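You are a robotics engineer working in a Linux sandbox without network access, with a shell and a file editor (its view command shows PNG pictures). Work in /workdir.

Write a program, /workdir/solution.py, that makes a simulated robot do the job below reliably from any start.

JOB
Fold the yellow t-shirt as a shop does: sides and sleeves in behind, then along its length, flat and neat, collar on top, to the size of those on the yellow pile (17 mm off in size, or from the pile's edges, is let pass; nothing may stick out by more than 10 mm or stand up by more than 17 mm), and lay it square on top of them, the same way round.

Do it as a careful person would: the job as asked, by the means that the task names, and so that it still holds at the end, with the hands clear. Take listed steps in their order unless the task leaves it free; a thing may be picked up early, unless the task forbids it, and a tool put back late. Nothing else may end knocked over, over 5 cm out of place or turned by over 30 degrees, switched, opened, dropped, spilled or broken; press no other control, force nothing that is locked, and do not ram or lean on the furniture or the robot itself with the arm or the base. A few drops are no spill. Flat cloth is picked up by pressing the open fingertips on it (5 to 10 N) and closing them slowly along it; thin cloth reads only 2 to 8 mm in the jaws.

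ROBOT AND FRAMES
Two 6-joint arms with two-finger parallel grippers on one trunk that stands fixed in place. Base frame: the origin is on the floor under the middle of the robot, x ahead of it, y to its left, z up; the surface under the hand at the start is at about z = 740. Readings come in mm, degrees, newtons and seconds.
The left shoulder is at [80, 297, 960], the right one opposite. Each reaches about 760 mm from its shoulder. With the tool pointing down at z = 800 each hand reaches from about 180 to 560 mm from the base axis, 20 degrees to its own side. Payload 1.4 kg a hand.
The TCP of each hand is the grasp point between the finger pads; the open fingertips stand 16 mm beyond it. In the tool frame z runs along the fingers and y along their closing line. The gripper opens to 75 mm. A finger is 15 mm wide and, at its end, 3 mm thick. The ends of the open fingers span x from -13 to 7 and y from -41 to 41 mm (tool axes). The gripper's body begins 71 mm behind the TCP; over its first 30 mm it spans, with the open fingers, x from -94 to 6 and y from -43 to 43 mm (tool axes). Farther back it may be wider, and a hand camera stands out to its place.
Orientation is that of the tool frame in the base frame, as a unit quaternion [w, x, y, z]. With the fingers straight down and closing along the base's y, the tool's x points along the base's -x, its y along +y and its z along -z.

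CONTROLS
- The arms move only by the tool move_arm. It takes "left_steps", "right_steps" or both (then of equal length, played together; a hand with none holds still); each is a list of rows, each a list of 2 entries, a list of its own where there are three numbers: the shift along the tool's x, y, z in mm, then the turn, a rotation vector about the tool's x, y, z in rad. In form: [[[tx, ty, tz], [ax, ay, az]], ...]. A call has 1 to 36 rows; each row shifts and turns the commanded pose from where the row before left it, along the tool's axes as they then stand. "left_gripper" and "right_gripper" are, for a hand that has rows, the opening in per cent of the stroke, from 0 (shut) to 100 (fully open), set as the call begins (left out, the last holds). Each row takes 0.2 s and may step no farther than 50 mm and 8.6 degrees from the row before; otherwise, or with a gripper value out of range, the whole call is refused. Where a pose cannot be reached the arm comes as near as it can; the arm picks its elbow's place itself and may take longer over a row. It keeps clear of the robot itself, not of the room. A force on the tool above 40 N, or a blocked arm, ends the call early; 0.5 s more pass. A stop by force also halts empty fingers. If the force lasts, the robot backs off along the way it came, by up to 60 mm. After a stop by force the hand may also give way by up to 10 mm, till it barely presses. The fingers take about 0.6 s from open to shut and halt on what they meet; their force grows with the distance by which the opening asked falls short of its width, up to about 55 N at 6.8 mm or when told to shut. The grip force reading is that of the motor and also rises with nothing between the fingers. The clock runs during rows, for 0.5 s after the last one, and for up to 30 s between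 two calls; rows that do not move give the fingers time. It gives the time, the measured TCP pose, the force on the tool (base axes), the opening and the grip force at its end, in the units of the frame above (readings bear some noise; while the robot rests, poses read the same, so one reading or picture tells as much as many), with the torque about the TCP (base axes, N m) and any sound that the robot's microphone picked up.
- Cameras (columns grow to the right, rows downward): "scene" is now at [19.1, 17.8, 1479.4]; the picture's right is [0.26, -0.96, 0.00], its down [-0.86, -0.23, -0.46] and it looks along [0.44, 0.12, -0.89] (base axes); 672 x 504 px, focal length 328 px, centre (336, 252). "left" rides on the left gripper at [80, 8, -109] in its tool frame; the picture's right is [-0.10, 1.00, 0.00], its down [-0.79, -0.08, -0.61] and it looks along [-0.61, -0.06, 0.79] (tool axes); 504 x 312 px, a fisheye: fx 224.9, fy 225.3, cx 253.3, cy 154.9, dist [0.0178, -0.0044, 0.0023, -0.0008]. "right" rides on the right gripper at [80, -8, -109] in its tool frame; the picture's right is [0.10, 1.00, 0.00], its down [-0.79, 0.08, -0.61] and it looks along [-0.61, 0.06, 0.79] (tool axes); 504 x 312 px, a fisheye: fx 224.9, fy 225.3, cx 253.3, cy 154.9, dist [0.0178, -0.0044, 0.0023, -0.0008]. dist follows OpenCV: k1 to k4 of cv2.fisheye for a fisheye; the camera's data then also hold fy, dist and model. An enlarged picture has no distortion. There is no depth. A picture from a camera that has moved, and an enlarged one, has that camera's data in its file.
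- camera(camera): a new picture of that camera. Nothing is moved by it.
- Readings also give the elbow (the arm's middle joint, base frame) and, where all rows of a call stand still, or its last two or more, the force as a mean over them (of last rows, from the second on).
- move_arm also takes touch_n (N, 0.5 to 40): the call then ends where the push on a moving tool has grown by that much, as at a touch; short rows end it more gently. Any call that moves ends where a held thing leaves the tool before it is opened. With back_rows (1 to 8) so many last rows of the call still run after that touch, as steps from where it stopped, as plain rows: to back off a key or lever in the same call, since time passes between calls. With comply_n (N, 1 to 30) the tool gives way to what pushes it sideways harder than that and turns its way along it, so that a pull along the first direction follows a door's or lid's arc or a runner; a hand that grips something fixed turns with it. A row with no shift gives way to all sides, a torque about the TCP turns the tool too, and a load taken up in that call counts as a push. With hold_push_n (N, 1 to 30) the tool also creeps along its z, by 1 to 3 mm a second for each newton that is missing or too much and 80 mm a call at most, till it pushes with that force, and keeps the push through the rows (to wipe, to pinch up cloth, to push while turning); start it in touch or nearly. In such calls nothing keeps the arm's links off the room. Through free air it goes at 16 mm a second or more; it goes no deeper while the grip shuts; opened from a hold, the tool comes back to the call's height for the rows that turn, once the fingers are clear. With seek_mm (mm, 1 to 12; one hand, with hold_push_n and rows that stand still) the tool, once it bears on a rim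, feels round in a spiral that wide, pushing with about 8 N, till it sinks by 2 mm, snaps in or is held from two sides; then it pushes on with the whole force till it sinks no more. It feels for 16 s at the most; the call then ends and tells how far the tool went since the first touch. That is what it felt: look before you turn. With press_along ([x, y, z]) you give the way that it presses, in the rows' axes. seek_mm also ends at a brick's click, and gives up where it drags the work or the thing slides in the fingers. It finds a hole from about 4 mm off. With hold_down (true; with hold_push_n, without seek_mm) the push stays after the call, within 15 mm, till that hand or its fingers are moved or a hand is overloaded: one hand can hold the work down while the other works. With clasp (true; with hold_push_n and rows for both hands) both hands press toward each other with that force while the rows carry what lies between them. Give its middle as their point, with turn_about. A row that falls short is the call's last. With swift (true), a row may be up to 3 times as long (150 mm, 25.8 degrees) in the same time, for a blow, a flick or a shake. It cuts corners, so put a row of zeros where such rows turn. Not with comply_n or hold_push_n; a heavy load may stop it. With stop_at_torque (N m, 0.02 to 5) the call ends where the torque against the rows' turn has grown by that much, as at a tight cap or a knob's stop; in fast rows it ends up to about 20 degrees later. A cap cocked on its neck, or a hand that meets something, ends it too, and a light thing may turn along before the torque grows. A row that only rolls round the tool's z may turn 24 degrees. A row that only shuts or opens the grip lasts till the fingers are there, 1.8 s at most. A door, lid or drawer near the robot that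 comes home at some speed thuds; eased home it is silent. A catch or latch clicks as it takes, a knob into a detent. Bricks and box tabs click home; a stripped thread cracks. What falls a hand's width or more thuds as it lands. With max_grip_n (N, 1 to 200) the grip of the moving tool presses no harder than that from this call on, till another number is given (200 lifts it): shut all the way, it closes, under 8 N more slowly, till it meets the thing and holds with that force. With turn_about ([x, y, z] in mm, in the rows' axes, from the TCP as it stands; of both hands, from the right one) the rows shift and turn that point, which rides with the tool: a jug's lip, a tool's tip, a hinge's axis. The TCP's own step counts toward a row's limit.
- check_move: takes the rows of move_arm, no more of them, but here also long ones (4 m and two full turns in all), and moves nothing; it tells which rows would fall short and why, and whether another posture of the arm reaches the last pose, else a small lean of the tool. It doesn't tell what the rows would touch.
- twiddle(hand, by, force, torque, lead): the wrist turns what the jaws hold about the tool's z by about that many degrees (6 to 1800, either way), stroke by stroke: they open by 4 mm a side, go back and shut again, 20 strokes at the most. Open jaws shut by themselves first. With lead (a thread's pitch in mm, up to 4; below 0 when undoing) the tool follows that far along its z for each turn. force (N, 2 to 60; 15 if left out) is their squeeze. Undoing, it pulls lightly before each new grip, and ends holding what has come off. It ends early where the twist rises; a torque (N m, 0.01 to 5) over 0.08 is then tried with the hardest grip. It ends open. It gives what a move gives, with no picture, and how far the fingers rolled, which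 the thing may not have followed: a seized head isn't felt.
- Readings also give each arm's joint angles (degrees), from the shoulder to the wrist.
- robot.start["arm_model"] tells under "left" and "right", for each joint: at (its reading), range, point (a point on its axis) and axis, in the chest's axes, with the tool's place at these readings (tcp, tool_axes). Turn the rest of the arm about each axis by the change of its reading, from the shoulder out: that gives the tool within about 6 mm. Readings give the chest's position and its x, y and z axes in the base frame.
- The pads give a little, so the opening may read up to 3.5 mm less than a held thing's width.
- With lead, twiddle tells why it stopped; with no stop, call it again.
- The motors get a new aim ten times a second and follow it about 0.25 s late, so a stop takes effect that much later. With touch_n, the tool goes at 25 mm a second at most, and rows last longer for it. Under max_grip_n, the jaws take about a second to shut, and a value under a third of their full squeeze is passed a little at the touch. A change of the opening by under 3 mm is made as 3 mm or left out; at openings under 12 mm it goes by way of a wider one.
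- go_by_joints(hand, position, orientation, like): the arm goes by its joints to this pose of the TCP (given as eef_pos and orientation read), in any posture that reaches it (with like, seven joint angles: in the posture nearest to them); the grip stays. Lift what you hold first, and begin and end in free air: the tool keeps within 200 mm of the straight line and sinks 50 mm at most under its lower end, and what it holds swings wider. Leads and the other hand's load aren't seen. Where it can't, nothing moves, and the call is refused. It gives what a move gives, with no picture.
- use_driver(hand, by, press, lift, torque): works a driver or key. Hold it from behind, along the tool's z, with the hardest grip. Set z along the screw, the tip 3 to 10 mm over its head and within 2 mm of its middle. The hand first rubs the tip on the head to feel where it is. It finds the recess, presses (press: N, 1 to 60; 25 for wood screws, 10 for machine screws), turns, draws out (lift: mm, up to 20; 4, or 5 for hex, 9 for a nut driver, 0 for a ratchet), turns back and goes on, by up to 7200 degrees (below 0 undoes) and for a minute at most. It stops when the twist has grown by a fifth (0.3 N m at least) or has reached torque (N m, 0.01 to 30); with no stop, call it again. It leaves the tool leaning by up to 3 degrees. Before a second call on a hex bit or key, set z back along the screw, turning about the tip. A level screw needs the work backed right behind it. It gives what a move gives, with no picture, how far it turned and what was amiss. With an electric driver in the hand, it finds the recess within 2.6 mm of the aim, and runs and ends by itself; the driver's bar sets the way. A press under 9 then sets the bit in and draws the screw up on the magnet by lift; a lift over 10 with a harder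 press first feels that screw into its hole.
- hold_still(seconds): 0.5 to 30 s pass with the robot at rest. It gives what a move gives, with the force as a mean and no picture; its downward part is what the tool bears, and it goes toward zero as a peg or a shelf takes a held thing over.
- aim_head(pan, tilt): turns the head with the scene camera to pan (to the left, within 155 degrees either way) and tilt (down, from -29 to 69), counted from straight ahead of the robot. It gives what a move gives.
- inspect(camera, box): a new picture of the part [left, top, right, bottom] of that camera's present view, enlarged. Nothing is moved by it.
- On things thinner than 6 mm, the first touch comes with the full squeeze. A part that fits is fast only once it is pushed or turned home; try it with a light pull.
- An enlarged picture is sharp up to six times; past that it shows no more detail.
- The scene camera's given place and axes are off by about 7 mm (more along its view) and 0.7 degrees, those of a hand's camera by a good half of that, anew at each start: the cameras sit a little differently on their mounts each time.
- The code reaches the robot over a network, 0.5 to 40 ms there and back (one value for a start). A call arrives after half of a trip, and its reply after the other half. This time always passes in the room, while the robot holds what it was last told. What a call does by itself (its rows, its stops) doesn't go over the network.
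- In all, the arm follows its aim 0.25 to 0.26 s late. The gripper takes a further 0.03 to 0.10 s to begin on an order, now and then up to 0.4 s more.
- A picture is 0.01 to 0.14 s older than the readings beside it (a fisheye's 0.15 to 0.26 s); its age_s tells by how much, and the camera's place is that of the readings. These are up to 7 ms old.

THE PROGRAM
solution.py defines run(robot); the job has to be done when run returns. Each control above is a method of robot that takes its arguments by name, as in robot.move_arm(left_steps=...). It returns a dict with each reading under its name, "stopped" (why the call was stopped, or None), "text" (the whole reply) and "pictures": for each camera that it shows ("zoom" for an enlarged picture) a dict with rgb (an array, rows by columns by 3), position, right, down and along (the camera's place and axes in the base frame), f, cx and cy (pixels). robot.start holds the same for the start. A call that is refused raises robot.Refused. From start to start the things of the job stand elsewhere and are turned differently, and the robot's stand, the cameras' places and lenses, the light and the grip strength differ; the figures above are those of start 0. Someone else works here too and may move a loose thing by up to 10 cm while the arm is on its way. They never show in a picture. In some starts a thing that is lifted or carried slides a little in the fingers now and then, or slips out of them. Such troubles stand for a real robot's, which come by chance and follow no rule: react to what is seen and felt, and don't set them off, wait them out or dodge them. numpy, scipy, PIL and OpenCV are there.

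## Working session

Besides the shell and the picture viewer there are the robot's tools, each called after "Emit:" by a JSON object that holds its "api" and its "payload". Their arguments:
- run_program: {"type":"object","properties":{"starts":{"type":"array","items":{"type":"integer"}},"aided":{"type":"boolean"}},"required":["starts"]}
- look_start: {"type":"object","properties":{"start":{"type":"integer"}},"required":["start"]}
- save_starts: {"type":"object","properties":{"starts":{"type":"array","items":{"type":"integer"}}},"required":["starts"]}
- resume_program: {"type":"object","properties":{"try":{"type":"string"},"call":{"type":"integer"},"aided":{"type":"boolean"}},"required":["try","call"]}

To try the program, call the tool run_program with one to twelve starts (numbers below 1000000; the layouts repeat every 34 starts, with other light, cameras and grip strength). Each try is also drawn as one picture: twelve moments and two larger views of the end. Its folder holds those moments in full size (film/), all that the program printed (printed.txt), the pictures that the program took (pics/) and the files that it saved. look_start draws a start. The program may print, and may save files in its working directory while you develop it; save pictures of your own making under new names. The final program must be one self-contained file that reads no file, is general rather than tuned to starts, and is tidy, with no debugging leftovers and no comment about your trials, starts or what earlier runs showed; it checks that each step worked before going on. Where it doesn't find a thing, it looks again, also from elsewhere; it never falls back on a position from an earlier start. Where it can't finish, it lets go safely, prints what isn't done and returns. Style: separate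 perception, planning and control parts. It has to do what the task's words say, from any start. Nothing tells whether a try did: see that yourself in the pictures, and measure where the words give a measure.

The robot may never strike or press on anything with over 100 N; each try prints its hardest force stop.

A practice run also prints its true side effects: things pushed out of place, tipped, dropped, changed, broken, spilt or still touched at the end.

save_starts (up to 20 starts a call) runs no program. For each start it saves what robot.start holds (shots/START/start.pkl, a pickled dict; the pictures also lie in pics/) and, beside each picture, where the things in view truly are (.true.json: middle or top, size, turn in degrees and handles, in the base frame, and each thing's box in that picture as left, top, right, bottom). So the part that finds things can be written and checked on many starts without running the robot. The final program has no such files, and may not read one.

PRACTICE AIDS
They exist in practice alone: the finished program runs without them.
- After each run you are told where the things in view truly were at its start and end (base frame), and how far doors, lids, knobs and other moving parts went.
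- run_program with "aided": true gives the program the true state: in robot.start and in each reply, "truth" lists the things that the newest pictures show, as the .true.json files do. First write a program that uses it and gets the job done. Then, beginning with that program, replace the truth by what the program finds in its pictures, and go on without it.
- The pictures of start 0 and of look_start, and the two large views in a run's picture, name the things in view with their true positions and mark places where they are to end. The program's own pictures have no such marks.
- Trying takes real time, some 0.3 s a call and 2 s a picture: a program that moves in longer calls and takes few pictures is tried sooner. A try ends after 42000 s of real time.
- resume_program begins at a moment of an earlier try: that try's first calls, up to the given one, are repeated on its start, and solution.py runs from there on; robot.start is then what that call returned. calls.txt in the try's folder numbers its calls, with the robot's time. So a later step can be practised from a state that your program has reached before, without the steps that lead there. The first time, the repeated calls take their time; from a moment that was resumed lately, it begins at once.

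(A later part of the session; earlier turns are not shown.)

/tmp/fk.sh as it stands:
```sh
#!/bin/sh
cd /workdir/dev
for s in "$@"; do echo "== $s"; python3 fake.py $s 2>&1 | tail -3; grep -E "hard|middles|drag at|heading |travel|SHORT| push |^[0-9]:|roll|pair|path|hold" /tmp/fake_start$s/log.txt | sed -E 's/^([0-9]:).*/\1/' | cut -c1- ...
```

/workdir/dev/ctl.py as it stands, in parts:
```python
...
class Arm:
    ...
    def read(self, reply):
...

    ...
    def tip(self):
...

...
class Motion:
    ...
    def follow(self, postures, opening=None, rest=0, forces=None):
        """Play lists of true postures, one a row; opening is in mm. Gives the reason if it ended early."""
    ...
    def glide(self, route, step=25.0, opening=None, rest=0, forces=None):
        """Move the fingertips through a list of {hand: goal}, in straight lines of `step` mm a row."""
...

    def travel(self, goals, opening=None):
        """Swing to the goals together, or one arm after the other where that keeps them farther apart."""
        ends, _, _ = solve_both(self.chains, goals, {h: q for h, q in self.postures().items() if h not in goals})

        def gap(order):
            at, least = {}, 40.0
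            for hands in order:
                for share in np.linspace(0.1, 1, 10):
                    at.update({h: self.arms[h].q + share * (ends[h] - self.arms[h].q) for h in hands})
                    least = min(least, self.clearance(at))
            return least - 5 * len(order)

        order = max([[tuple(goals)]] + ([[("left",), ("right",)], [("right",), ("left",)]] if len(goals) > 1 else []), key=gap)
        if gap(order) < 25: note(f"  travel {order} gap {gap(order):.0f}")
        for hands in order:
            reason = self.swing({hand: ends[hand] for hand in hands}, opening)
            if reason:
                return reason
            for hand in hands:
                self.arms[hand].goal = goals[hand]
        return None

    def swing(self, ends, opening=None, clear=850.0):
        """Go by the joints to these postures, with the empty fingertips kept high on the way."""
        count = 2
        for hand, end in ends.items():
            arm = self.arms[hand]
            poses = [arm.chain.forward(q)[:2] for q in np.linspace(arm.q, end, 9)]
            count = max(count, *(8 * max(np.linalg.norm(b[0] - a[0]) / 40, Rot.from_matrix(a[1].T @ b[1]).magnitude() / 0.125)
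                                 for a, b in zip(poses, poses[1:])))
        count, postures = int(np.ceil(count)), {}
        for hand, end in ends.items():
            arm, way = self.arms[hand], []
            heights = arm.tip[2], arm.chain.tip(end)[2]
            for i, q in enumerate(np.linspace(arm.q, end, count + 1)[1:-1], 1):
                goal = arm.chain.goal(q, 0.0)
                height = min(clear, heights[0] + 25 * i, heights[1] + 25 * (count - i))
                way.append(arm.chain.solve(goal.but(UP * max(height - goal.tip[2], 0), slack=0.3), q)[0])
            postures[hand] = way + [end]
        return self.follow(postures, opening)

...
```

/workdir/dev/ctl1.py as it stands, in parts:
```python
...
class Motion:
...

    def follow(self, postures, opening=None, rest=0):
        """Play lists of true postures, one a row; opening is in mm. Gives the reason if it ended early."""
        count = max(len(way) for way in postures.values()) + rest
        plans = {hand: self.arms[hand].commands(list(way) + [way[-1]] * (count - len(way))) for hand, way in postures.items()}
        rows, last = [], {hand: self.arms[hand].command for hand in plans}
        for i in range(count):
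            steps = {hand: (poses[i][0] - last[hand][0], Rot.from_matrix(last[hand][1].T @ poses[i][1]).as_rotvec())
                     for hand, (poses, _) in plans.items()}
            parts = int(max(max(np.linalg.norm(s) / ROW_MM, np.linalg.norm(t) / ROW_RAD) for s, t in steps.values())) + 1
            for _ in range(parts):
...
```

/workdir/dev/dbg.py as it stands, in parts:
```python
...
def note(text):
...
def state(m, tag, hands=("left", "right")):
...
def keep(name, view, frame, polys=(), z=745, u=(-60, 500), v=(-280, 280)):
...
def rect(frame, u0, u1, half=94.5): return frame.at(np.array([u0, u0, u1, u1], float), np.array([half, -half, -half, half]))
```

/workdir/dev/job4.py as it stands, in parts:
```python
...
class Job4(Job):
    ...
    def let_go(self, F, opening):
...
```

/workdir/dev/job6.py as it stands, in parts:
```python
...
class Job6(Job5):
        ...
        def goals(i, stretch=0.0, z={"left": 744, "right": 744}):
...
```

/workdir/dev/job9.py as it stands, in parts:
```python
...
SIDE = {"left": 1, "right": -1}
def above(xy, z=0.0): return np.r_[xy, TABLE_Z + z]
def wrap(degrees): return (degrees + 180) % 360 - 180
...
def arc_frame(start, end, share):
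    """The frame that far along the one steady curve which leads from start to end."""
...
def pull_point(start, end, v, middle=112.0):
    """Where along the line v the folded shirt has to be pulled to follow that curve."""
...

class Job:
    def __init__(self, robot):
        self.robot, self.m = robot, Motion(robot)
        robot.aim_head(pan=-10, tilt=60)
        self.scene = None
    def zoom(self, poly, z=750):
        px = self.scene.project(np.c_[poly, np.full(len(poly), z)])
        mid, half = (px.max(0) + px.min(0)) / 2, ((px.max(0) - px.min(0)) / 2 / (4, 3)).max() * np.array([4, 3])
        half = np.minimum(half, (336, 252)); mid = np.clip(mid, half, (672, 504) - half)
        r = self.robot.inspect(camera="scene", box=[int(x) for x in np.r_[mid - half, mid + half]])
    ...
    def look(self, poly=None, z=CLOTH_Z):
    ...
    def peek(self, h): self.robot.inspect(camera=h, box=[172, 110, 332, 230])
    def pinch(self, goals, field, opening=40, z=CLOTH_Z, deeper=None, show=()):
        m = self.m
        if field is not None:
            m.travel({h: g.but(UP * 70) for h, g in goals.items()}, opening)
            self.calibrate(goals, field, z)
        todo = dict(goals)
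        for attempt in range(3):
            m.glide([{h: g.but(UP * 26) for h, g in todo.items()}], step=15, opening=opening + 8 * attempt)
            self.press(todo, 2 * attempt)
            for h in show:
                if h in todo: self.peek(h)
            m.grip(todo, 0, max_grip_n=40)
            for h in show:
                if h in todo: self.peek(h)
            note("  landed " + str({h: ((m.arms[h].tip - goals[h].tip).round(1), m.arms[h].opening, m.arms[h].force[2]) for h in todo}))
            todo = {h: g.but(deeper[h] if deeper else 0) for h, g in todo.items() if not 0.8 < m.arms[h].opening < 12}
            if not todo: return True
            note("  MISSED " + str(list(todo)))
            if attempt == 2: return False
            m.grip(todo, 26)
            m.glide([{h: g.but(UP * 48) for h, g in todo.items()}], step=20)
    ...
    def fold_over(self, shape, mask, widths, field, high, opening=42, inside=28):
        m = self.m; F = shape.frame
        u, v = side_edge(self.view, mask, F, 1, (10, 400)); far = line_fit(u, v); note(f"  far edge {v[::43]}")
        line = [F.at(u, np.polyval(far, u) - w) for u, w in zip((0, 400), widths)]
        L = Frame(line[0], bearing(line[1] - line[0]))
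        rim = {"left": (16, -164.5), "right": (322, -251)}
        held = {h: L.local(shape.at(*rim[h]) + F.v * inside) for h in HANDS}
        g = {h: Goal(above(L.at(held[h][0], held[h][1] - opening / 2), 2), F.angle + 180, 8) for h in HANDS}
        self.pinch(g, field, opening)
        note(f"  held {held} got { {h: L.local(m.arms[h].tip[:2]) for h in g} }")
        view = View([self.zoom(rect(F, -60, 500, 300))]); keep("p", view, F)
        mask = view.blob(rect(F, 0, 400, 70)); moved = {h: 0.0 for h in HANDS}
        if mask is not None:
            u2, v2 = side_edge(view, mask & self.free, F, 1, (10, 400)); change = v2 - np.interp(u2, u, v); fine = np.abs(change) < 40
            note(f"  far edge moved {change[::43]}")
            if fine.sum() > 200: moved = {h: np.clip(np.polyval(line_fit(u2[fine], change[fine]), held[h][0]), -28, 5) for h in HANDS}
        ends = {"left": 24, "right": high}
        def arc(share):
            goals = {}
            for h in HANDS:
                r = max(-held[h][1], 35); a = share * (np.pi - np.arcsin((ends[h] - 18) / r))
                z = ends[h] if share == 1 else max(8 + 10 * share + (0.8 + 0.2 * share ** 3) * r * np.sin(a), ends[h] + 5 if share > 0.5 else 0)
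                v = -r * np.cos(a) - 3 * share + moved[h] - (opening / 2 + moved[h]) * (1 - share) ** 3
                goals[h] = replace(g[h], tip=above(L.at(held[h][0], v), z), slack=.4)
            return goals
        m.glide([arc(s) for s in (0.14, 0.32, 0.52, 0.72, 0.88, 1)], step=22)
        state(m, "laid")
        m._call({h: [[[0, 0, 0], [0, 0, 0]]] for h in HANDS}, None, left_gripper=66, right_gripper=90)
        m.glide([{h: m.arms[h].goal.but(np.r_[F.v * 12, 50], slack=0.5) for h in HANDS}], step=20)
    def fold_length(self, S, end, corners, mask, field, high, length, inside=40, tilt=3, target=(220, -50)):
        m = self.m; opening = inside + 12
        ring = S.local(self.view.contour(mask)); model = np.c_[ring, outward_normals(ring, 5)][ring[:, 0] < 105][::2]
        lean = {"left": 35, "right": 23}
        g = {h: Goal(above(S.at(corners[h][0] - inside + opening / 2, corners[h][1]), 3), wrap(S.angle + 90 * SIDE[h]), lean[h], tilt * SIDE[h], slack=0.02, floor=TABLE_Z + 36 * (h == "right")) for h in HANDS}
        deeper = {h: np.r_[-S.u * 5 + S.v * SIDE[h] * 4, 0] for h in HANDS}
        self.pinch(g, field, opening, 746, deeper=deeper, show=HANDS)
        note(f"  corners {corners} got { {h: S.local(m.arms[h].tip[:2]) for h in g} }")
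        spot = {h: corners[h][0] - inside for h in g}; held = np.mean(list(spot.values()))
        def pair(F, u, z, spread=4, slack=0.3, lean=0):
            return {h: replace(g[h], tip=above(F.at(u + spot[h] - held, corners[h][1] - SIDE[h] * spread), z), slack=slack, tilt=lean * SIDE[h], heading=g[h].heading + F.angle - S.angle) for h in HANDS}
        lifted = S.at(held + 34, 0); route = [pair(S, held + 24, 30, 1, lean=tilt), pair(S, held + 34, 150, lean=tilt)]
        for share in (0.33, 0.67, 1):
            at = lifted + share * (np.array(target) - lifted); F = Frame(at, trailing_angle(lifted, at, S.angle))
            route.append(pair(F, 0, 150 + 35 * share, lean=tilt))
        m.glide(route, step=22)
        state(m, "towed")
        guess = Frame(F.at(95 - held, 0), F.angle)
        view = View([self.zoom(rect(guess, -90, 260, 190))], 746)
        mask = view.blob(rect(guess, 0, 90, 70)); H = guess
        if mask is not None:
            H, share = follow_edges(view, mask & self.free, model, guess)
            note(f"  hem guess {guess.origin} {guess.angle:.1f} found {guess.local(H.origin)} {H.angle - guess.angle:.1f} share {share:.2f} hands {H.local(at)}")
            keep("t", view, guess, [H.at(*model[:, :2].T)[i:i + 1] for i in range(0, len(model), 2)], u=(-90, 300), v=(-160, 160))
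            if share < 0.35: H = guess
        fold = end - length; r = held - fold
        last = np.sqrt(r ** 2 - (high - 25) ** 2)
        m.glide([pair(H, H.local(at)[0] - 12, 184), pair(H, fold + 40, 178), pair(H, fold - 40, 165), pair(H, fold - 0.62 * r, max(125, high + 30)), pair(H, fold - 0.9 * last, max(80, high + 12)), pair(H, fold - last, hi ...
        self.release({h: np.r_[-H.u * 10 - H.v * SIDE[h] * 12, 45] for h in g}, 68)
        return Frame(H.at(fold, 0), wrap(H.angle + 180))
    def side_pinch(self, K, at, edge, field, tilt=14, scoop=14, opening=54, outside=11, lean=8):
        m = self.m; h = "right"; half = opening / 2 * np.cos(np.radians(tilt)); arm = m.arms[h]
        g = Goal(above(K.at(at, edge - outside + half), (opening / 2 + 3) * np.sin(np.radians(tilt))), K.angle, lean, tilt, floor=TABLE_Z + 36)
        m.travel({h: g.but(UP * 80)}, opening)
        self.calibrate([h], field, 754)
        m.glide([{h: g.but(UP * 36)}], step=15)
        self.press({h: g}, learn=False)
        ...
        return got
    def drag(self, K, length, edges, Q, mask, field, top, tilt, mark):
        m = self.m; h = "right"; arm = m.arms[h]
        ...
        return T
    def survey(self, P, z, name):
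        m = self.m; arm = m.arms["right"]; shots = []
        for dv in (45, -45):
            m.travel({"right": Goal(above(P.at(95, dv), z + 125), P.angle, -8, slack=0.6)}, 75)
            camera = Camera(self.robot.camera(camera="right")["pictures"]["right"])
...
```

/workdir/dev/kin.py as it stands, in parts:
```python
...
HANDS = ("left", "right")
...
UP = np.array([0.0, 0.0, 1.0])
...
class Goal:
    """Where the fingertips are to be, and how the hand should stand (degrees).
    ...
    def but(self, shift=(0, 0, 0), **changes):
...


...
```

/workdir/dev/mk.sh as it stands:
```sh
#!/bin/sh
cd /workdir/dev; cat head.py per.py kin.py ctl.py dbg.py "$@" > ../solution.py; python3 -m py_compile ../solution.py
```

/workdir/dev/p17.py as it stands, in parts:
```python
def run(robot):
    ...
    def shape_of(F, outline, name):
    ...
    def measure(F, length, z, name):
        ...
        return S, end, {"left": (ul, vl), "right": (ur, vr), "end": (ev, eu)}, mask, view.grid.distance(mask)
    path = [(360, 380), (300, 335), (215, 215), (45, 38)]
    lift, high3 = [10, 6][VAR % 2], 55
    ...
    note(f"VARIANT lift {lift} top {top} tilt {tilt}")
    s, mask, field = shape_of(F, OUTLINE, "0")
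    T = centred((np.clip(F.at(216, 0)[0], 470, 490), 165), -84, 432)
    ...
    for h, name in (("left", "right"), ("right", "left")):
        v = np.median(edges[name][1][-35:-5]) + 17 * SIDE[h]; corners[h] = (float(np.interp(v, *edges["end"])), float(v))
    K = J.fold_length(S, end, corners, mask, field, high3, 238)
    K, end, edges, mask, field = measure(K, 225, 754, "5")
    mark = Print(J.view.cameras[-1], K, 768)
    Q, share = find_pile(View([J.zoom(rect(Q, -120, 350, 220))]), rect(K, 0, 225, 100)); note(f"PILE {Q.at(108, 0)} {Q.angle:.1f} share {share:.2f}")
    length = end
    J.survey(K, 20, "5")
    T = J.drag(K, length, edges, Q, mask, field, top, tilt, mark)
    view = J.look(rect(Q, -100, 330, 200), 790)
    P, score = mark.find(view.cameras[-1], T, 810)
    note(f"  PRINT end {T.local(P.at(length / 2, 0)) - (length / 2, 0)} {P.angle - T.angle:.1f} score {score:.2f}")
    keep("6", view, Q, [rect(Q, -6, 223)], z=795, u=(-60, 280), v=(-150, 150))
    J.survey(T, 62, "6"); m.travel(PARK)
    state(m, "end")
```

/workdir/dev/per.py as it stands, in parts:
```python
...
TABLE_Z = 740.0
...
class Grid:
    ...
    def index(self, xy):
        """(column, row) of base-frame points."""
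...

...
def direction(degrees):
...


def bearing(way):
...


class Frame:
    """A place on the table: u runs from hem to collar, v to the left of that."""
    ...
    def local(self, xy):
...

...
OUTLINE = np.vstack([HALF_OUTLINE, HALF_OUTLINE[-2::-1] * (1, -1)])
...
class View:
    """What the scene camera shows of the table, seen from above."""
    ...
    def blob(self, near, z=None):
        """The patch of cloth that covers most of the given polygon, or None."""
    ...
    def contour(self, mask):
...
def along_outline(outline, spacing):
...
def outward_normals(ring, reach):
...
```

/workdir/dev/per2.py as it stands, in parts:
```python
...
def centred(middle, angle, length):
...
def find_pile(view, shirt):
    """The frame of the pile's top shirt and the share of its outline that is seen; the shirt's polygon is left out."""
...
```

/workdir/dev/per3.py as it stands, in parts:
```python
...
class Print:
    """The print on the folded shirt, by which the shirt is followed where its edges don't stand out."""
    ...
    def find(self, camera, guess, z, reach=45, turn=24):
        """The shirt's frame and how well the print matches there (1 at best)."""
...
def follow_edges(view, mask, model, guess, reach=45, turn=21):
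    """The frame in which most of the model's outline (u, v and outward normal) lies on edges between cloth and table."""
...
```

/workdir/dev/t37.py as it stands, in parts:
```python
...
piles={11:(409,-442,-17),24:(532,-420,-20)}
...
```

```bash
cd /workdir/dev; python3 - <<'EOF'
s=open('job9.py').read()
def rep(a,b,n=1):
    global s
    assert s.count(a)>=1,a
    s=s.replace(a,b)
rep('''class Job:
''','''
MIDDLE, SPREAD = 112.0, 80.0
def towed(frame, grip, path):
    """The folded shirt's frames while its point `grip` is drawn along the path."""
    lever, angle, frames = np.subtract(grip, (MIDDLE, 0)), frame.angle, [frame]
    for a, b in zip(path, path[1:]):
        arm, step = Frame((0, 0), angle).at(*lever), b - a
        angle += np.degrees((arm[0] * step[1] - arm[1] * step[0]) / (lever @ lever + SPREAD ** 2))
        frames.append(Frame(b - Frame((0, 0), angle).at(*grip), angle))
    return frames
def tow_route(start, end, grip, count=40):
    """Frames along the gently bowed pull that ends at the right angle, and the greatest and least side slip on its last part."""
    a, b = start.at(*grip), end.at(*grip); share = np.linspace(0, 1, count + 1)[:, None]
    def path(bow): return a + share * (b - a) + 4 * bow * share * (1 - share) * direction(bearing(b - a) + 90)
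    bows = np.linspace(70, -70, 15)
    bow = np.interp(0, [wrap(towed(start, grip, path(x))[-1].angle - end.angle) for x in bows], bows)
    frames, points = towed(start, grip, path(bow)), path(bow)
    slip = [wrap(bearing(q - p) - F.angle - bearing(np.subtract(grip, (MIDDLE, 0)))) for F, p, q in zip(frames, points, points[1:])]
    return frames, np.array(slip)
def clearance(a, b):
    """The gap between two folded shirts."""
    beyond = np.abs(b.local(along_outline(rect(a, 0, 225), 8)) - (MIDDLE, 0)) - (114, 94)
    return np.where(beyond.max(1) < 0, beyond.max(1), np.linalg.norm(np.maximum(beyond, 0), axis=1)).min()
def staging(end, grip, slip, gap):
    """Where the folded shirt has to lie to be drawn onto the pile by that point, with that much side slip."""
    lever = np.subtract(grip, (MIDDLE, 0)); frame = end
    while clearance(frame, end) < gap:
        hand = frame.at(*grip)
        frame = towed(frame, grip, [hand, hand - 5 * direction(frame.angle + bearing(lever) + slip)])[-1]
    return frame
def plan_approach(start, end, base):
    """The corner to pull by, and where the folded shirt is first to be put (None if it lies well)."""
    def reach(frame, u): return np.linalg.norm(frame.at(u, -55) - base)
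    plans = []
    for at, way, cost in ((50, -1, 0), (158, 1, 4)):
        grip = (at + 6 * way, -52)
        slip = tow_route(start, end, grip)[1] * way
        if clearance(start, end) > 14:
            plans.append((cost - 3 + max(slip.max() - 20, -slip.min() - 10, 0) / 3, at, None))
        for slip in (0, 10, 20):
            for gap in (14, 40):
                frame = staging(end, grip, slip * way, gap); u = pull_point(start, frame, -55)
                plans.append((cost + (slip / 14) ** 2 + (gap < 20) + max(reach(frame, u) - 570, 0) / 15 + max(reach(frame, at) - 540, 0) / 15
                              + max(250 - rect(frame, 0, 225)[:, 0].min(), 0) / 20 + (u in (45, 160)), at, frame))
    return min(plans, key=lambda plan: plan[0])

class Job:
''')
rep("m.travel({h: g.but(UP * 70) for h, g in goals.items()}, opening)","m.travel({h: g.but(UP * 70) for h, g in goals.items()}, opening, rest=2)")
rep("deeper=None, show=()):","deeper=None, show=(), scoop=None, least=None):")
rep("todo = dict(goals)\n        for attempt","todo, self.tries = dict(goals), {}\n        for attempt")
rep("""            m.grip(todo, 0, max_grip_n=40)
""","""            self.tries.update({h: attempt for h in todo})
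            if scoop:
                for h, g in todo.items(): m.arms[h].goal = replace(m.chains[h].goal(m.arms[h].q, g.heading), slack=g.slack, floor=g.floor)
                m.glide([{h: m.arms[h].goal.but(scoop[h]) for h in todo}], step=3.1, opening=0, rest=3, forces={h: -UP * 7 for h in todo})
            else: m.grip(todo, 0, max_grip_n=40)
""")
rep("if not 0.8 < m.arms[h].opening < 12}","if not (least[h] if least and not attempt else 0.8) < m.arms[h].opening < 12}")
rep("""2), F.angle + 180, 8) for h in HANDS}
        self.pinch(g, field, opening)
""","""2), F.angle + 180, 8, -2.5 * (h == "right")) for h in HANDS}
        self.pinch(g, field, opening, deeper={"left": np.r_[F.v * 4, 0], "right": np.r_[F.v * 10, 0]}, least={"left": 0.8, "right": 1.85})
        for h, more in (("left", 8), ("right", 14)): held[h][1] += more * self.tries[h]
""")
rep("goals[h] = replace(g[h], tip=above(L.at(held[h][0], v), z), slack=.4)","goals[h] = replace(g[h], tip=above(L.at(held[h][0], v), z), slack=.4, tilt=0)")
rep("inside=40, tilt=3, target","inside=42, tilt=3, target")
rep("""corners[h][1]), 3), wrap(S.angle + 90 * SIDE[h]), lean[h], tilt * SIDE[h],""","""corners[h][1]), 3 + (h == "left")), wrap(S.angle + 90 * SIDE[h]), lean[h], {"left": 7, "right": -tilt}[h],""")
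rep("deeper=deeper, show=HANDS)","""deeper=deeper, show=HANDS, scoop={"left": np.r_[-S.u * 12, -2], "right": np.zeros(3)})""")
rep("spot = {h: corners[h][0] - inside for h in g}","spot = {h: corners[h][0] - inside - 9 * self.tries[h] for h in g}")
rep("m.travel({h: g.but(UP * 80)}, opening)","m.travel({h: g.but(UP * 80)}, opening, rest=2)")
a=s.index("    def drag(self"); b=s.index("    def survey")
s=s[:a]+'''    def let_go(self, F):
        m = self.m; m.grip(["right"], 30)
        m.glide([{"right": m.arms["right"].goal.but(np.r_[-F.v * out, up])} for out, up in ((10, 25), (48, 80))], step=18)
    def stage(self, K, S, edges, field):
        m = self.m; h = "right"; arm = m.arms[h]
        at = pull_point(K, S, -55); edge = float(np.interp(at, *edges["right"]))
        u, v = self.side_pinch(K, at, edge, field)[0], edge + 38
        span = np.linalg.norm(S.at(u, v) - K.at(u, v)); note(f"  stage at {at:.0f} got {u:.0f} span {span:.0f} turn {S.angle - K.angle:.0f} to {S.origin} {S.angle:.1f}")
        shares = np.linspace(0, 1, int(span / 24) + 2)[1:]
        route = [Goal(above(F.at(u, v), 24 if share < 1 else 16), F.angle, 14, 18, slack=0.25, floor=TABLE_Z + 10) for share in shares for F in [arc_frame(K, S, share)]]
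        m.glide([{h: arm.goal.but(UP * 20, tilt=16)}] + [{h: g} for g in route], step=30); state(m, "staged", [h])
        self.let_go(S)
    def drag(self, K, at, length, edges, Q, mask, field, top, tilt, mark):
        m = self.m; h = "right"; arm = m.arms[h]
        T = centred(Q.at(110, 0), Q.angle, length)
        edge = float(np.interp(at, *edges["right"]))
        got = self.side_pinch(K, at, edge, field)
        grip = np.array([got[0] + 6 * np.sign(at - MIDDLE), edge + 41]); lever = grip - (MIDDLE, 0)
        ring = K.local(self.view.contour(mask)); model = np.c_[ring, outward_normals(ring, 5)][(ring - (MIDDLE, 0)) @ lever / np.linalg.norm(lever) < -20][::2]
        frames, slip = tow_route(K, T, grip)
        table = np.array([(*F.at(*grip), F.angle) for F in frames]); gone = np.r_[0, np.cumsum(np.linalg.norm(np.diff(table[:, :2], axis=0), axis=1))]; span = gone[-1]
        note(f"  drag at {at:.0f} grip {grip} span {span:.0f} turn {T.angle - K.angle:.0f} slip {slip[::8]} end {frames[-1].angle - T.angle:.1f} T {T.origin} {T.angle:.1f}")
        def place(left):
            x, y, angle = (np.interp(span - left, gone, c) for c in table.T)
            return Frame((x, y) - Frame((0, 0), angle).at(*grip), angle)
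        def height(left): return np.interp(left, (0, 12, 26, 45, 280, 320, 400), (59, 76, 96, top, top, 76, 24))
        def goal(left): F = place(left); return {h: Goal(above(F.at(*grip), height(left)), F.angle, 14, np.interp(height(left), (24, 58), (20, tilt)), slack=0.25, floor=TABLE_Z + 36)}
        def route(a, b): return [goal(left) for left in np.linspace(a, b, int((a - b) / 24) + 2)[1:]]
        def check(tag, guess, z=810):
            state(m, tag, [h])
            camera = self.zoom(rect(T, -70, 300, 200), 800); P, score = mark.find(camera, guess, z)
            note(f"  PRINT {tag} {T.local(P.at(length / 2, 0)) - (length / 2, 0)} {P.angle - T.angle:.1f} score {score:.2f} grip in it {P.local(arm.tip[:2])} planned {guess.angle - T.angle:.1f}")
            keep(tag, View([camera]), Q, [rect(Q, -6, 223)], z=800, u=(-60, 280), v=(-150, 220))
        m.glide([{h: arm.goal.but(UP * 26, tilt=20)}, goal(span - 8)] + route(span - 8, 190), step=30); state(m, "a", [h])
        guess = place(190 - 25); view = View([self.zoom(rect(guess, -70, 300, 230))], 750)
        found = view.blob(rect(guess, 20, 200, 60))
        if found is not None:
            H, share = follow_edges(view, found, model, guess, 30, 12)
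            note(f"  TRAIL {guess.local(H.at(112, 0)) - (112, 0)} {H.angle - guess.angle:.1f} share {share:.2f} planned {guess.angle - T.angle:.1f}")
            keep("a", view, guess, [H.at(*model[:, :2].T)[i:i + 1] for i in range(0, len(model), 2)], z=750, u=(-60, 280), v=(-220, 150))
        m.glide(route(190, 90), step=30); check("b", place(75), 815)
        m.glide(route(90, 45) + [goal(26), goal(12)], step=25); check("c", place(8), 813)
        lag = (arm.goal.tip - arm.tip) * (0.7, 0.7, 0)
        m.glide([{h: goal(0)[h].but(lag)}], step=12); check("d", T)
        self.let_go(T)
        return T
'''+s[b:]
rep("z + 125), P.angle, -8, slack=0.6)}, 75)","z + 125), P.angle, -8, slack=0.6)}, 75, rest=2)")
open('job10.py','w').write(s)

s=open('ctl.py').read()
if 'rest=0):\n        """Swing' not in s:
    rep("def travel(self, goals, opening=None):","def travel(self, goals, opening=None, rest=0):")
    rep("for hand in hands}, opening)\n            if reason","for hand in hands}, opening, rest * (hands is order[-1]))\n            if reason")
    rep("def swing(self, ends, opening=None, clear=850.0):","def swing(self, ends, opening=None, rest=0, clear=850.0):")
    rep("return self.follow(postures, opening)","return self.follow(postures, opening, rest)")
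    open('ctl.py','w').write(s)

s=open('p17.py').read()
a=s.index("    path = [(360"); b=s.index("    s, mask, field = shape_of(F, OUTLINE")
s=s[:a]+'''    path = [(362, 380), (362, 352), (300, 320), (215, 240), (45, 42)]
    lift, high3, top, tilt = 6, 55, 100, 40
'''+s[b:]
rep("+ 17 * SIDE[h]; corners","+ {'left': 22, 'right': -17}[h]; corners")
a=s.index("    mark = Print("); b=s.index("    view = J.look(rect(Q, -100")
s=s[:a]+'''    Q, share = find_pile(View([J.zoom(rect(Q, -120, 350, 220))]), rect(K, 0, 225, 100)); note(f"PILE {Q.at(108, 0)} {Q.angle:.1f} share {share:.2f}")
    cost, at, S = plan_approach(K, centred(Q.at(110, 0), Q.angle, end), m.chains["right"].points[0][:2]); note(f"PLAN cost {cost:.1f} at {at} {S and (S.at(112, 0), round(S.angle))}")
    if S is not None:
        J.stage(K, S, edges, field)
        K, end, edges, mask, field = measure(S, 225, 754, "7")
    mark = Print(J.view.cameras[-1], K, 768)
    length = end
    T = J.drag(K, at, length, edges, Q, mask, field, top, tilt, mark)
'''+s[b:]
open('p18.py','w').write(s)
EOF
./mk.sh per2.py per3.py job10.py p18.py
cat > t38.py <<'EOF'
exec(open('/workdir/dev/t37.py').read().split("if __name__")[0])
for s,(x,y,a) in sorted(piles.items(),key=lambda p:p[1][0]):
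    T=centred((x,y),a,232); K=centred((420,25),22,232)
    c,at,S=plan_approach(K,T,base); o=f'{s:2d} {x:4.0f} {y:5.0f} {a:4.0f} cost {c:4.1f} at {at} '
    if S is not None:
        u=pull_point(K,S,-55); o+=f'c {S.at(112,0).round()} a {S.angle:.0f} u {u:.0f} R {np.linalg.norm(S.at(u,-55)-base):.0f} gap {clearance(S,T):.0f} min gap {min(clearance(arc_frame(K,S,x),T) for x in np.linspace(0,1,12)):.0f}'
    fr,sl=tow_route(S or K,T,(at+6*np.sign(at-112),-52)); print(o,sl[::13].round(),round(fr[-1].angle-a,1))
EOF
time python3 t38.py
```

```text
14  275  -351    3 cost  0.0 at 50 c [ 526. -134.] a 3 u 147 R 516 gap 43 min gap 43 [-0.  0.  0.  0.] 0.0
26  308  -332   14 cost  0.0 at 50 c [513. -71.] a 14 u 148 R 534 gap 43 min gap 43 [-0.  0.  0.  0.] 0.0
 7  309  -401  -27 cost  1.2 at 50 c [ 605. -344.] a -27 u 159 R 574 gap 16 min gap 16 [-0. -0.  0. -0.] -0.0
21  310  -425  -20 cost  0.5 at 50 c [ 601. -301.] a 0 u 137 R 569 gap 44 min gap 36 [-12. -10. -10.  -9.] 0.0
28  313  -513    6 cost  0.0 at 50 c [ 552. -283.] a 6 u 127 R 514 gap 43 min gap 43 [ 0.  0. -0. -0.] 0.0
10  317  -292   30 cost  0.0 at 50 c [442.  15.] a 30 u 122 R 500 gap 43 min gap 40 [-0.  0. -0. -0.] -0.0
13  319  -362   -2 cost  0.5 at 50 c [ 588. -168.] a -2 u 159 R 578 gap 43 min gap 43 [ 0.  0. -0. -0.] 0.0
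33  321  -425  -24 cost  1.5 at 50 c [ 594. -335.] a -6 u 138 R 562 gap 17 min gap 9 [-12. -10. -10.  -9.] 0.0
 6  324  -461   28 cost  0.0 at 50 c [ 460. -158.] a 28 u 97 R 422 gap 43 min gap 43 [0. 0. 0. 0.] 0.0
22  328  -383    3 cost  0.0 at 50 c [ 579. -166.] a 3 u 151 R 567 gap 43 min gap 43 [-0.  0. -0.  0.] 0.0
29  337  -453   -1 cost  0.3 at 50 c [ 603. -254.] a -1 u 144 R 574 gap 43 min gap 43 [-0.  0.  0. -0.] 0.0
25  354  -352  -14 cost  2.5 at 50 c [ 607. -216.] a 4 u 145 R 585 gap 17 min gap 7 [-12. -10. -10.  -9.] 0.0
15  363  -464   18 cost  0.0 at 50 c [ 549. -189.] a 18 u 126 R 523 gap 43 min gap 43 [ 0.  0. -0.  0.] -0.0
23  363  -329    2 cost  1.5 at 50 c [ 569. -129.] a 20 u 137 R 566 gap 17 min gap 3 [-12. -10. -10.  -9.] 0.0
31  364  -472   26 cost  0.0 at 50 c [ 510. -174.] a 26 u 111 R 480 gap 43 min gap 43 [ 0. -0. -0.  0.] 0.0
12  365  -348  -20 cost  4.1 at 50 c [ 631. -239.] a -2 u 152 R 609 gap 17 min gap 5 [-12. -10. -10.  -9.] 0.0
 0  367  -370   20 cost  0.0 at 50 c [544. -89.] a 20 u 142 R 557 gap 43 min gap 43 [ 0. -0. -0. -0.] 0.0
 9  368  -305   12 cost  1.5 at 50 c [536. -72.] a 30 u 131 R 554 gap 17 min gap 4 [-12. -10. -10.  -9.] 0.0
 3  370  -378    6 cost  0.6 at 50 c [ 577. -139.] a 26 u 131 R 571 gap 44 min gap 34 [-12. -10. -10.  -9.] 0.0
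 5  370  -526  -18 cost  4.5 at 50 c [ 632. -408.] a 0 u 132 R 615 gap 17 min gap 9 [-12. -10. -10.  -9.] 0.0
17  371  -486   28 cost  0.0 at 50 c [ 507. -183.] a 28 u 108 R 474 gap 43 min gap 43 [0. 0. 0. 0.] -0.0
 1  373  -417    1 cost  1.2 at 50 c [ 600. -197.] a 21 u 131 R 580 gap 44 min gap 36 [-12. -10. -10.  -9.] 0.0
19  380  -452  -28 cost  6.2 at 50 c [ 658. -381.] a -10 u 146 R 638 gap 17 min gap 2 [-12. -10. -10.  -9.] 0.0
 8  395  -349    0 cost  3.5 at 50 c [ 587. -148.] a 37 u 120 R 577 gap 18 min gap 3 [-23. -20. -19. -18.] 0.0
18  396  -285    4 cost  4.7 at 50 c [573. -71.] a 41 u 128 R 595 gap 18 min gap -8 [-23. -20. -19. -18.] 0.0
 2  404  -302  -13 cost  7.9 at 50 c [ 636. -149.] a 24 u 142 R 636 gap 18 min gap -4 [-23. -20. -19. -18.] 0.0
27  406  -446    0 cost  3.0 at 50 c [ 608. -223.] a 40 u 112 R 584 gap 41 min gap 32 [-23. -20. -19. -18.] 0.0
11  409  -442  -17 cost  7.4 at 50 c [ 669. -320.] a 1 u 143 R 646 gap 17 min gap 3 [-12. -10. -10.  -9.] 0.0
 4  422  -376   16 cost  1.5 at 50 c [ 573. -132.] a 34 u 122 R 568 gap 17 min gap 10 [-12. -10. -10.  -9.] 0.0
32  452  -307  -12 cost  9.5 at 158 c [290. -63.] a -12 u 65 R 259 gap 17 min gap 17 [0. 0. 0. 0.] 0.0
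16  479  -476   14 cost  5.7 at 50 c [ 639. -237.] a 32 u 122 R 616 gap 17 min gap 8 [-12. -10. -10.  -9.] 0.0
30  484  -344  -20 cost  6.2 at 158 c [343. -48.] a -20 u 120 R 336 gap 41 min gap 41 [-0.  0.  0.  0.] -0.0
20  526  -349  -16 cost  5.0 at 158 c [365. -64.] a -16 u 126 R 352 gap 41 min gap 41 [-0. -0.  0.  0.] -0.0
24  532  -420  -20 cost  4.0 at 158 c [ 391. -124.] a -20 u 133 R 352 gap 41 min gap 41 [-0.  0. -0. -0.] 0.0
real	0m5.337s
user	0m5.456s
sys	0m0.060s
```

```bash
cd /workdir/dev; python3 - <<'EOF'
s=open('job10.py').read()
def rep(a,b,n=1):
    global s
    assert s.count(a)>=1,a
    s=s.replace(a,b)
rep("def staging(end, grip, slip, gap):","def staging(start, end, grip, slip, gap):")
rep("while clearance(frame, end) < gap:","while clearance(frame, end) < gap or min(clearance(arc_frame(start, frame, share), end) for share in (0.7, 0.8, 0.9)) < 14:")
rep("staging(end, grip, slip * way, gap)","staging(start, end, grip, slip * way, gap)")
rep("""        slip = tow_route(start, end, grip)[1] * way
        if clearance(start, end) > 14:
            plans.append((cost - 3 + max(slip.max() - 20, -slip.min() - 10, 0) / 3, at, None))
""","""        frames, slip = tow_route(start, end, grip); late = slip[len(slip) // 3:] * way
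        if clearance(start, end) > 14 and abs(frames[-1].angle - end.angle) < 1:
            plans.append((cost - 3 + max(late.max() - 16, -late.min() - 10, np.abs(slip).max() - 28, 0) / 2, at, None))
""")
open('job10.py','w').write(s)
EOF
./mk.sh per2.py per3.py job10.py p18.py; time python3 t38.py
```

```text
14  275  -351    3 cost  0.0 at 50 c [ 526. -134.] a 3 u 147 R 516 gap 43 min gap 43 [-0.  0.  0.  0.] 0.0
26  308  -332   14 cost  0.0 at 50 c [513. -71.] a 14 u 148 R 534 gap 43 min gap 43 [-0.  0.  0.  0.] 0.0
 7  309  -401  -27 cost  1.2 at 50 c [ 605. -344.] a -27 u 159 R 574 gap 16 min gap 16 [-0. -0.  0. -0.] -0.0
21  310  -425  -20 cost  0.5 at 50 c [ 601. -301.] a 0 u 137 R 569 gap 44 min gap 36 [-12. -10. -10.  -9.] 0.0
28  313  -513    6 cost  0.0 at 50 c [ 552. -283.] a 6 u 127 R 514 gap 43 min gap 43 [ 0.  0. -0. -0.] 0.0
10  317  -292   30 cost -1.7 at 50  [ 31.   7.  -4. -10.] -0.0
13  319  -362   -2 cost  0.5 at 50 c [ 588. -168.] a -2 u 159 R 578 gap 43 min gap 43 [ 0.  0. -0. -0.] 0.0
33  321  -425  -24 cost  1.6 at 50 c [ 603. -331.] a -5 u 139 R 572 gap 26 min gap 17 [-12. -10. -10.  -9.] 0.0
 6  324  -461   28 cost  0.0 at 50 c [ 460. -158.] a 28 u 97 R 422 gap 43 min gap 43 [0. 0. 0. 0.] 0.0
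22  328  -383    3 cost  0.0 at 50 c [ 579. -166.] a 3 u 151 R 567 gap 43 min gap 43 [-0.  0. -0.  0.] 0.0
29  337  -453   -1 cost  0.3 at 50 c [ 603. -254.] a -1 u 144 R 574 gap 43 min gap 43 [-0.  0.  0. -0.] 0.0
25  354  -352  -14 cost  3.2 at 50 c [ 604. -184.] a 26 u 128 R 587 gap 41 min gap 25 [-23. -20. -19. -18.] 0.0
15  363  -464   18 cost  0.0 at 50 c [ 549. -189.] a 18 u 126 R 523 gap 43 min gap 43 [ 0.  0. -0.  0.] -0.0
23  363  -329    2 cost  2.0 at 50 c [557. -99.] a 42 u 116 R 561 gap 41 min gap 21 [-23. -20. -19. -18.] 0.0
31  364  -472   26 cost  0.0 at 50 c [ 510. -174.] a 26 u 111 R 480 gap 43 min gap 43 [ 0. -0. -0.  0.] 0.0
12  365  -348  -20 cost  4.9 at 50 c [ 631. -207.] a 20 u 135 R 613 gap 41 min gap 20 [-23. -20. -19. -18.] 0.0
 0  367  -370   20 cost  0.0 at 50 c [544. -89.] a 20 u 142 R 557 gap 43 min gap 43 [ 0. -0. -0. -0.] 0.0
 9  368  -305   12 cost  1.7 at 50 c [549. -45.] a 32 u 142 R 588 gap 44 min gap 24 [-12. -10. -10.  -9.] 0.0
 3  370  -378    6 cost  0.6 at 50 c [ 577. -139.] a 26 u 131 R 571 gap 44 min gap 34 [-12. -10. -10.  -9.] 0.0
 5  370  -526  -18 cost  4.7 at 50 c [ 615. -394.] a 19 u 118 R 595 gap 18 min gap 14 [-23. -20. -19. -18.] 0.0
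17  371  -486   28 cost  0.0 at 50 c [ 507. -183.] a 28 u 108 R 474 gap 43 min gap 43 [0. 0. 0. 0.] -0.0
 1  373  -417    1 cost  1.2 at 50 c [ 600. -197.] a 21 u 131 R 580 gap 44 min gap 36 [-12. -10. -10.  -9.] 0.0
19  380  -452  -28 cost  7.9 at 50 c [ 651. -359.] a 10 u 131 R 629 gap 27 min gap 17 [-23. -20. -19. -18.] 0.0
 8  395  -349    0 cost  3.8 at 50 c [ 597. -126.] a 40 u 122 R 596 gap 41 min gap 23 [-23. -20. -19. -18.] 0.0
18  396  -285    4 cost  6.9 at 50 c [628. -77.] a 4 u 160 R 643 gap 24 min gap 16 [-0. -0.  0. -0.] -0.0
 2  404  -302  -13 cost  9.1 at 50 c [ 682. -173.] a -13 u 160 R 660 gap 20 min gap 13 [ 0.  0.  0. -0.] -0.0
27  406  -446    0 cost  3.0 at 50 c [ 608. -223.] a 40 u 112 R 584 gap 41 min gap 32 [-23. -20. -19. -18.] 0.0
11  409  -442  -17 cost  8.9 at 50 c [ 658. -299.] a 21 u 127 R 633 gap 27 min gap 16 [-23. -20. -19. -18.] 0.0
 4  422  -376   16 cost  1.9 at 50 c [ 577. -123.] a 35 u 124 R 576 gap 26 min gap 17 [-12. -10. -10.  -9.] 0.0
32  452  -307  -12 cost  9.5 at 158 c [290. -63.] a -12 u 65 R 259 gap 17 min gap 17 [0. 0. 0. 0.] 0.0
16  479  -476   14 cost  6.0 at 50 c [ 616. -234.] a 51 u 104 R 594 gap 18 min gap 15 [-23. -20. -19. -18.] 0.0
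30  484  -344  -20 cost  6.2 at 158 c [343. -48.] a -20 u 120 R 336 gap 41 min gap 41 [-0.  0.  0.  0.] -0.0
20  526  -349  -16 cost  5.0 at 158 c [365. -64.] a -16 u 126 R 352 gap 41 min gap 41 [-0. -0.  0.  0.] -0.0
24  532  -420  -20 cost  4.0 at 158 c [ 391. -124.] a -20 u 133 R 352 gap 41 min gap 41 [-0.  0. -0. -0.] 0.0
real	0m6.048s
user	0m6.194s
sys	0m0.048s
```

```bash
cd /workdir/dev; sed -i 's/hard|middles|drag at|heading |travel|SHORT| push |^\[0-9\]:|roll|pair|path|hold/hard|drag at|PLAN|stage at|travel|SHORT|^[0-9]:/' /tmp/fk.sh; cat /tmp/fk.sh; (/tmp/fk.sh 44 88 126 166 202 206 > /tmp/f1.txt 2>&1 &) ; /tmp/fk.sh 257 272 311 354 390 425 > /tmp/f2.txt 2>&1; sleep 10; cat /tmp/f1.txt /tmp/f2.txt
```

```text
#!/bin/sh
cd /workdir/dev
for s in "$@"; do echo "== $s"; python3 fake.py $s 2>&1 | tail -3; grep -E "hard|drag at|PLAN|stage at|travel|SHORT|^[0-9]:" /tmp/fake_start$s/log.txt | sed -E 's/^([0-9]:).*/\1/' | cut -c1-200; done
== 44
t 142.60000000000002
0:
1:
2:
3:
5:
PLAN cost -1.5 at 50 None
  drag at 50 grip [ 28.9 -49. ] span 361 turn 10 slip [ 55.7  26.1   5.4  -8.6 -16.8] end -0.0 T [ 215.7 -350.5] 30.0
== 88
t 161.0
0:
1:
2:
3:
5:
PLAN cost 5.0 at 158 (array([363.6, -63.4]), -16)
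  stage at 120 got 103 span 120 turn -36 to [256.  -32.5] -16.0
7:
  drag at 158 grip [150.7 -49. ] span 332 turn 0 slip [ 26.7  11.    0.3  -7.  -11.7] end -0.0 T [ 413.5 -316.8] -16.0
== 126
t 161.79999999999993
0:
1:
2:
3:
5:
PLAN cost 8.7 at 50 (array([ 656.7, -298.3]), 21)
  stage at 128 got 110 span 398 turn 1 to [ 552.1 -338.2] 20.9
7:
  drag at 50 grip [ 20.4 -49. ] span 323 turn -38 slip [  2.8  -8.9 -19.4 -27.8 -32.2] end 0.0 T [ 297.1 -407.8] -17.0
== 166
t 161.2
0:
1:
2:
3:
5:
PLAN cost 6.3 at 158 (array([342. , -47.7]), -20)
  stage at 114 got 97 span 128 turn -40 to [236.7  -9.4] -20.0
7:
  drag at 158 grip [152.6 -49. ] span 330 turn -0 slip [21.5  8.8  0.2 -5.6 -9.3] end -0.0 T [ 374.1 -304. ] -20.0
== 202
t 160.00000000000003
0:
1:
2:
3:
5:
PLAN cost 9.5 at 158 (array([289.2, -62.7]), -12)
  stage at 59 got 44 span 169 turn -32 to [179.6 -39.5] -12.0
7:
  drag at 158 grip [152.3 -49. ] span 296 turn 0 slip [ 23.9  10.3   0.6  -6.3 -10.9] end -0.0 T [ 337.6 -282.7] -12.0
== 206
t 164.39999999999995
0:
1:
2:
3:
5:
PLAN cost 8.9 at 50 (array([ 681.4, -172.8]), -13)
  stage at 160 got 143 span 316 turn -33 to [ 572.3 -147.6] -13.0
7:
  drag at 50 grip [ 24.8 -49. ] span 321 turn 0 slip [ 32.5  13.7   0.5  -8.7 -14.5] end -0.0 T [ 290.  -275.7] -13.0
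== 257
t 159.19999999999996
0:
1:
2:
3:
5:
PLAN cost 7.8 at 50 (array([ 650.6, -358.2]), 10)
  stage at 131 got 114 span 442 turn -10 to [ 540.3 -377.4] 9.9
7:
  drag at 50 grip [ 21.8 -49. ] span 322 turn -38 slip [  1.9  -9.3 -19.4 -27.4 -31.6] end 0.0 T [ 276.7 -397.1] -28.0
== 272
t 164.29999999999995
0:
1:
2:
3:
5:
PLAN cost 0.0 at 50 (array([542.8, -89.5]), 20)
  stage at 141 got 124 span 165 turn 0 to [ 437.5 -127.8] 20.0
7:
  drag at 50 grip [ 30.6 -49. ] span 341 turn -0 slip [ 24.7   9.9   0.1  -6.4 -10.5] end -0.0 T [ 257.1 -410. ] 20.0
== 311
t 161.3
0:
1:
2:
3:
5:
PLAN cost 4.7 at 50 (array([ 635.1, -405.1]), 1)
  stage at 133 got 116 span 474 turn -19 to [ 523.1 -406.3] 0.6
7:
  drag at 50 grip [ 24.9 -49. ] span 311 turn -19 slip [ 17.2   2.1  -9.5 -18.  -23.1] end -0.0 T [ 258.7 -489.8] -18.0
== 354
t 159.09999999999997
0:
1:
2:
3:
5:
PLAN cost 0.0 at 50 (array([ 525.1, -134.1]), 3)
  stage at 146 got 129 span 187 turn -17 to [ 413.3 -140. ] 3.0
7:
  drag at 50 grip [ 30.1 -49. ] span 342 turn 0 slip [ 25.2  10.2   0.1  -6.6 -10.8] end -0.0 T [ 158.2 -357.1] 3.0
== 390
t 164.7
0:
1:
2:
3:
5:
PLAN cost 5.9 at 50 (array([ 619.7, -211.1]), 54)
  stage at 103 got 87 span 324 turn 34 to [ 553.4 -301.4] 53.7
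7:
  hard goal miss 57 gap 521 r [ 643. -305.  747.] q [ -7.  76.  34.  49.  62. -31.]
  hard goal miss 54 gap 521 r [ 641. -304.  746.] q [ -7.  76.  34.  50.  62. -31.]
  drag at 50 grip [ 25. -49.] span 335 turn -40 slip [ -1.  -10.8 -19.5 -26.4 -29.9] end 0.0 T [ 365.5 -504.3] 14.0
  hard goal miss 26 gap 522 r [ 632. -297.  769.] q [-10.  75.  34.  53.  50. -36.]
== 425
t 160.09999999999997
0:
1:
2:
3:
5:
PLAN cost 0.0 at 50 (array([ 506. , -183.7]), 28)
  stage at 107 got 90 span 226 turn 8 to [ 407.1 -236.3] 28.0
7:
  drag at 50 grip [ 35.1 -49. ] span 339 turn 0 slip [19.   7.6  0.1 -4.9 -8.1] end -0.0 T [ 267.7 -540.9] 28.0
```

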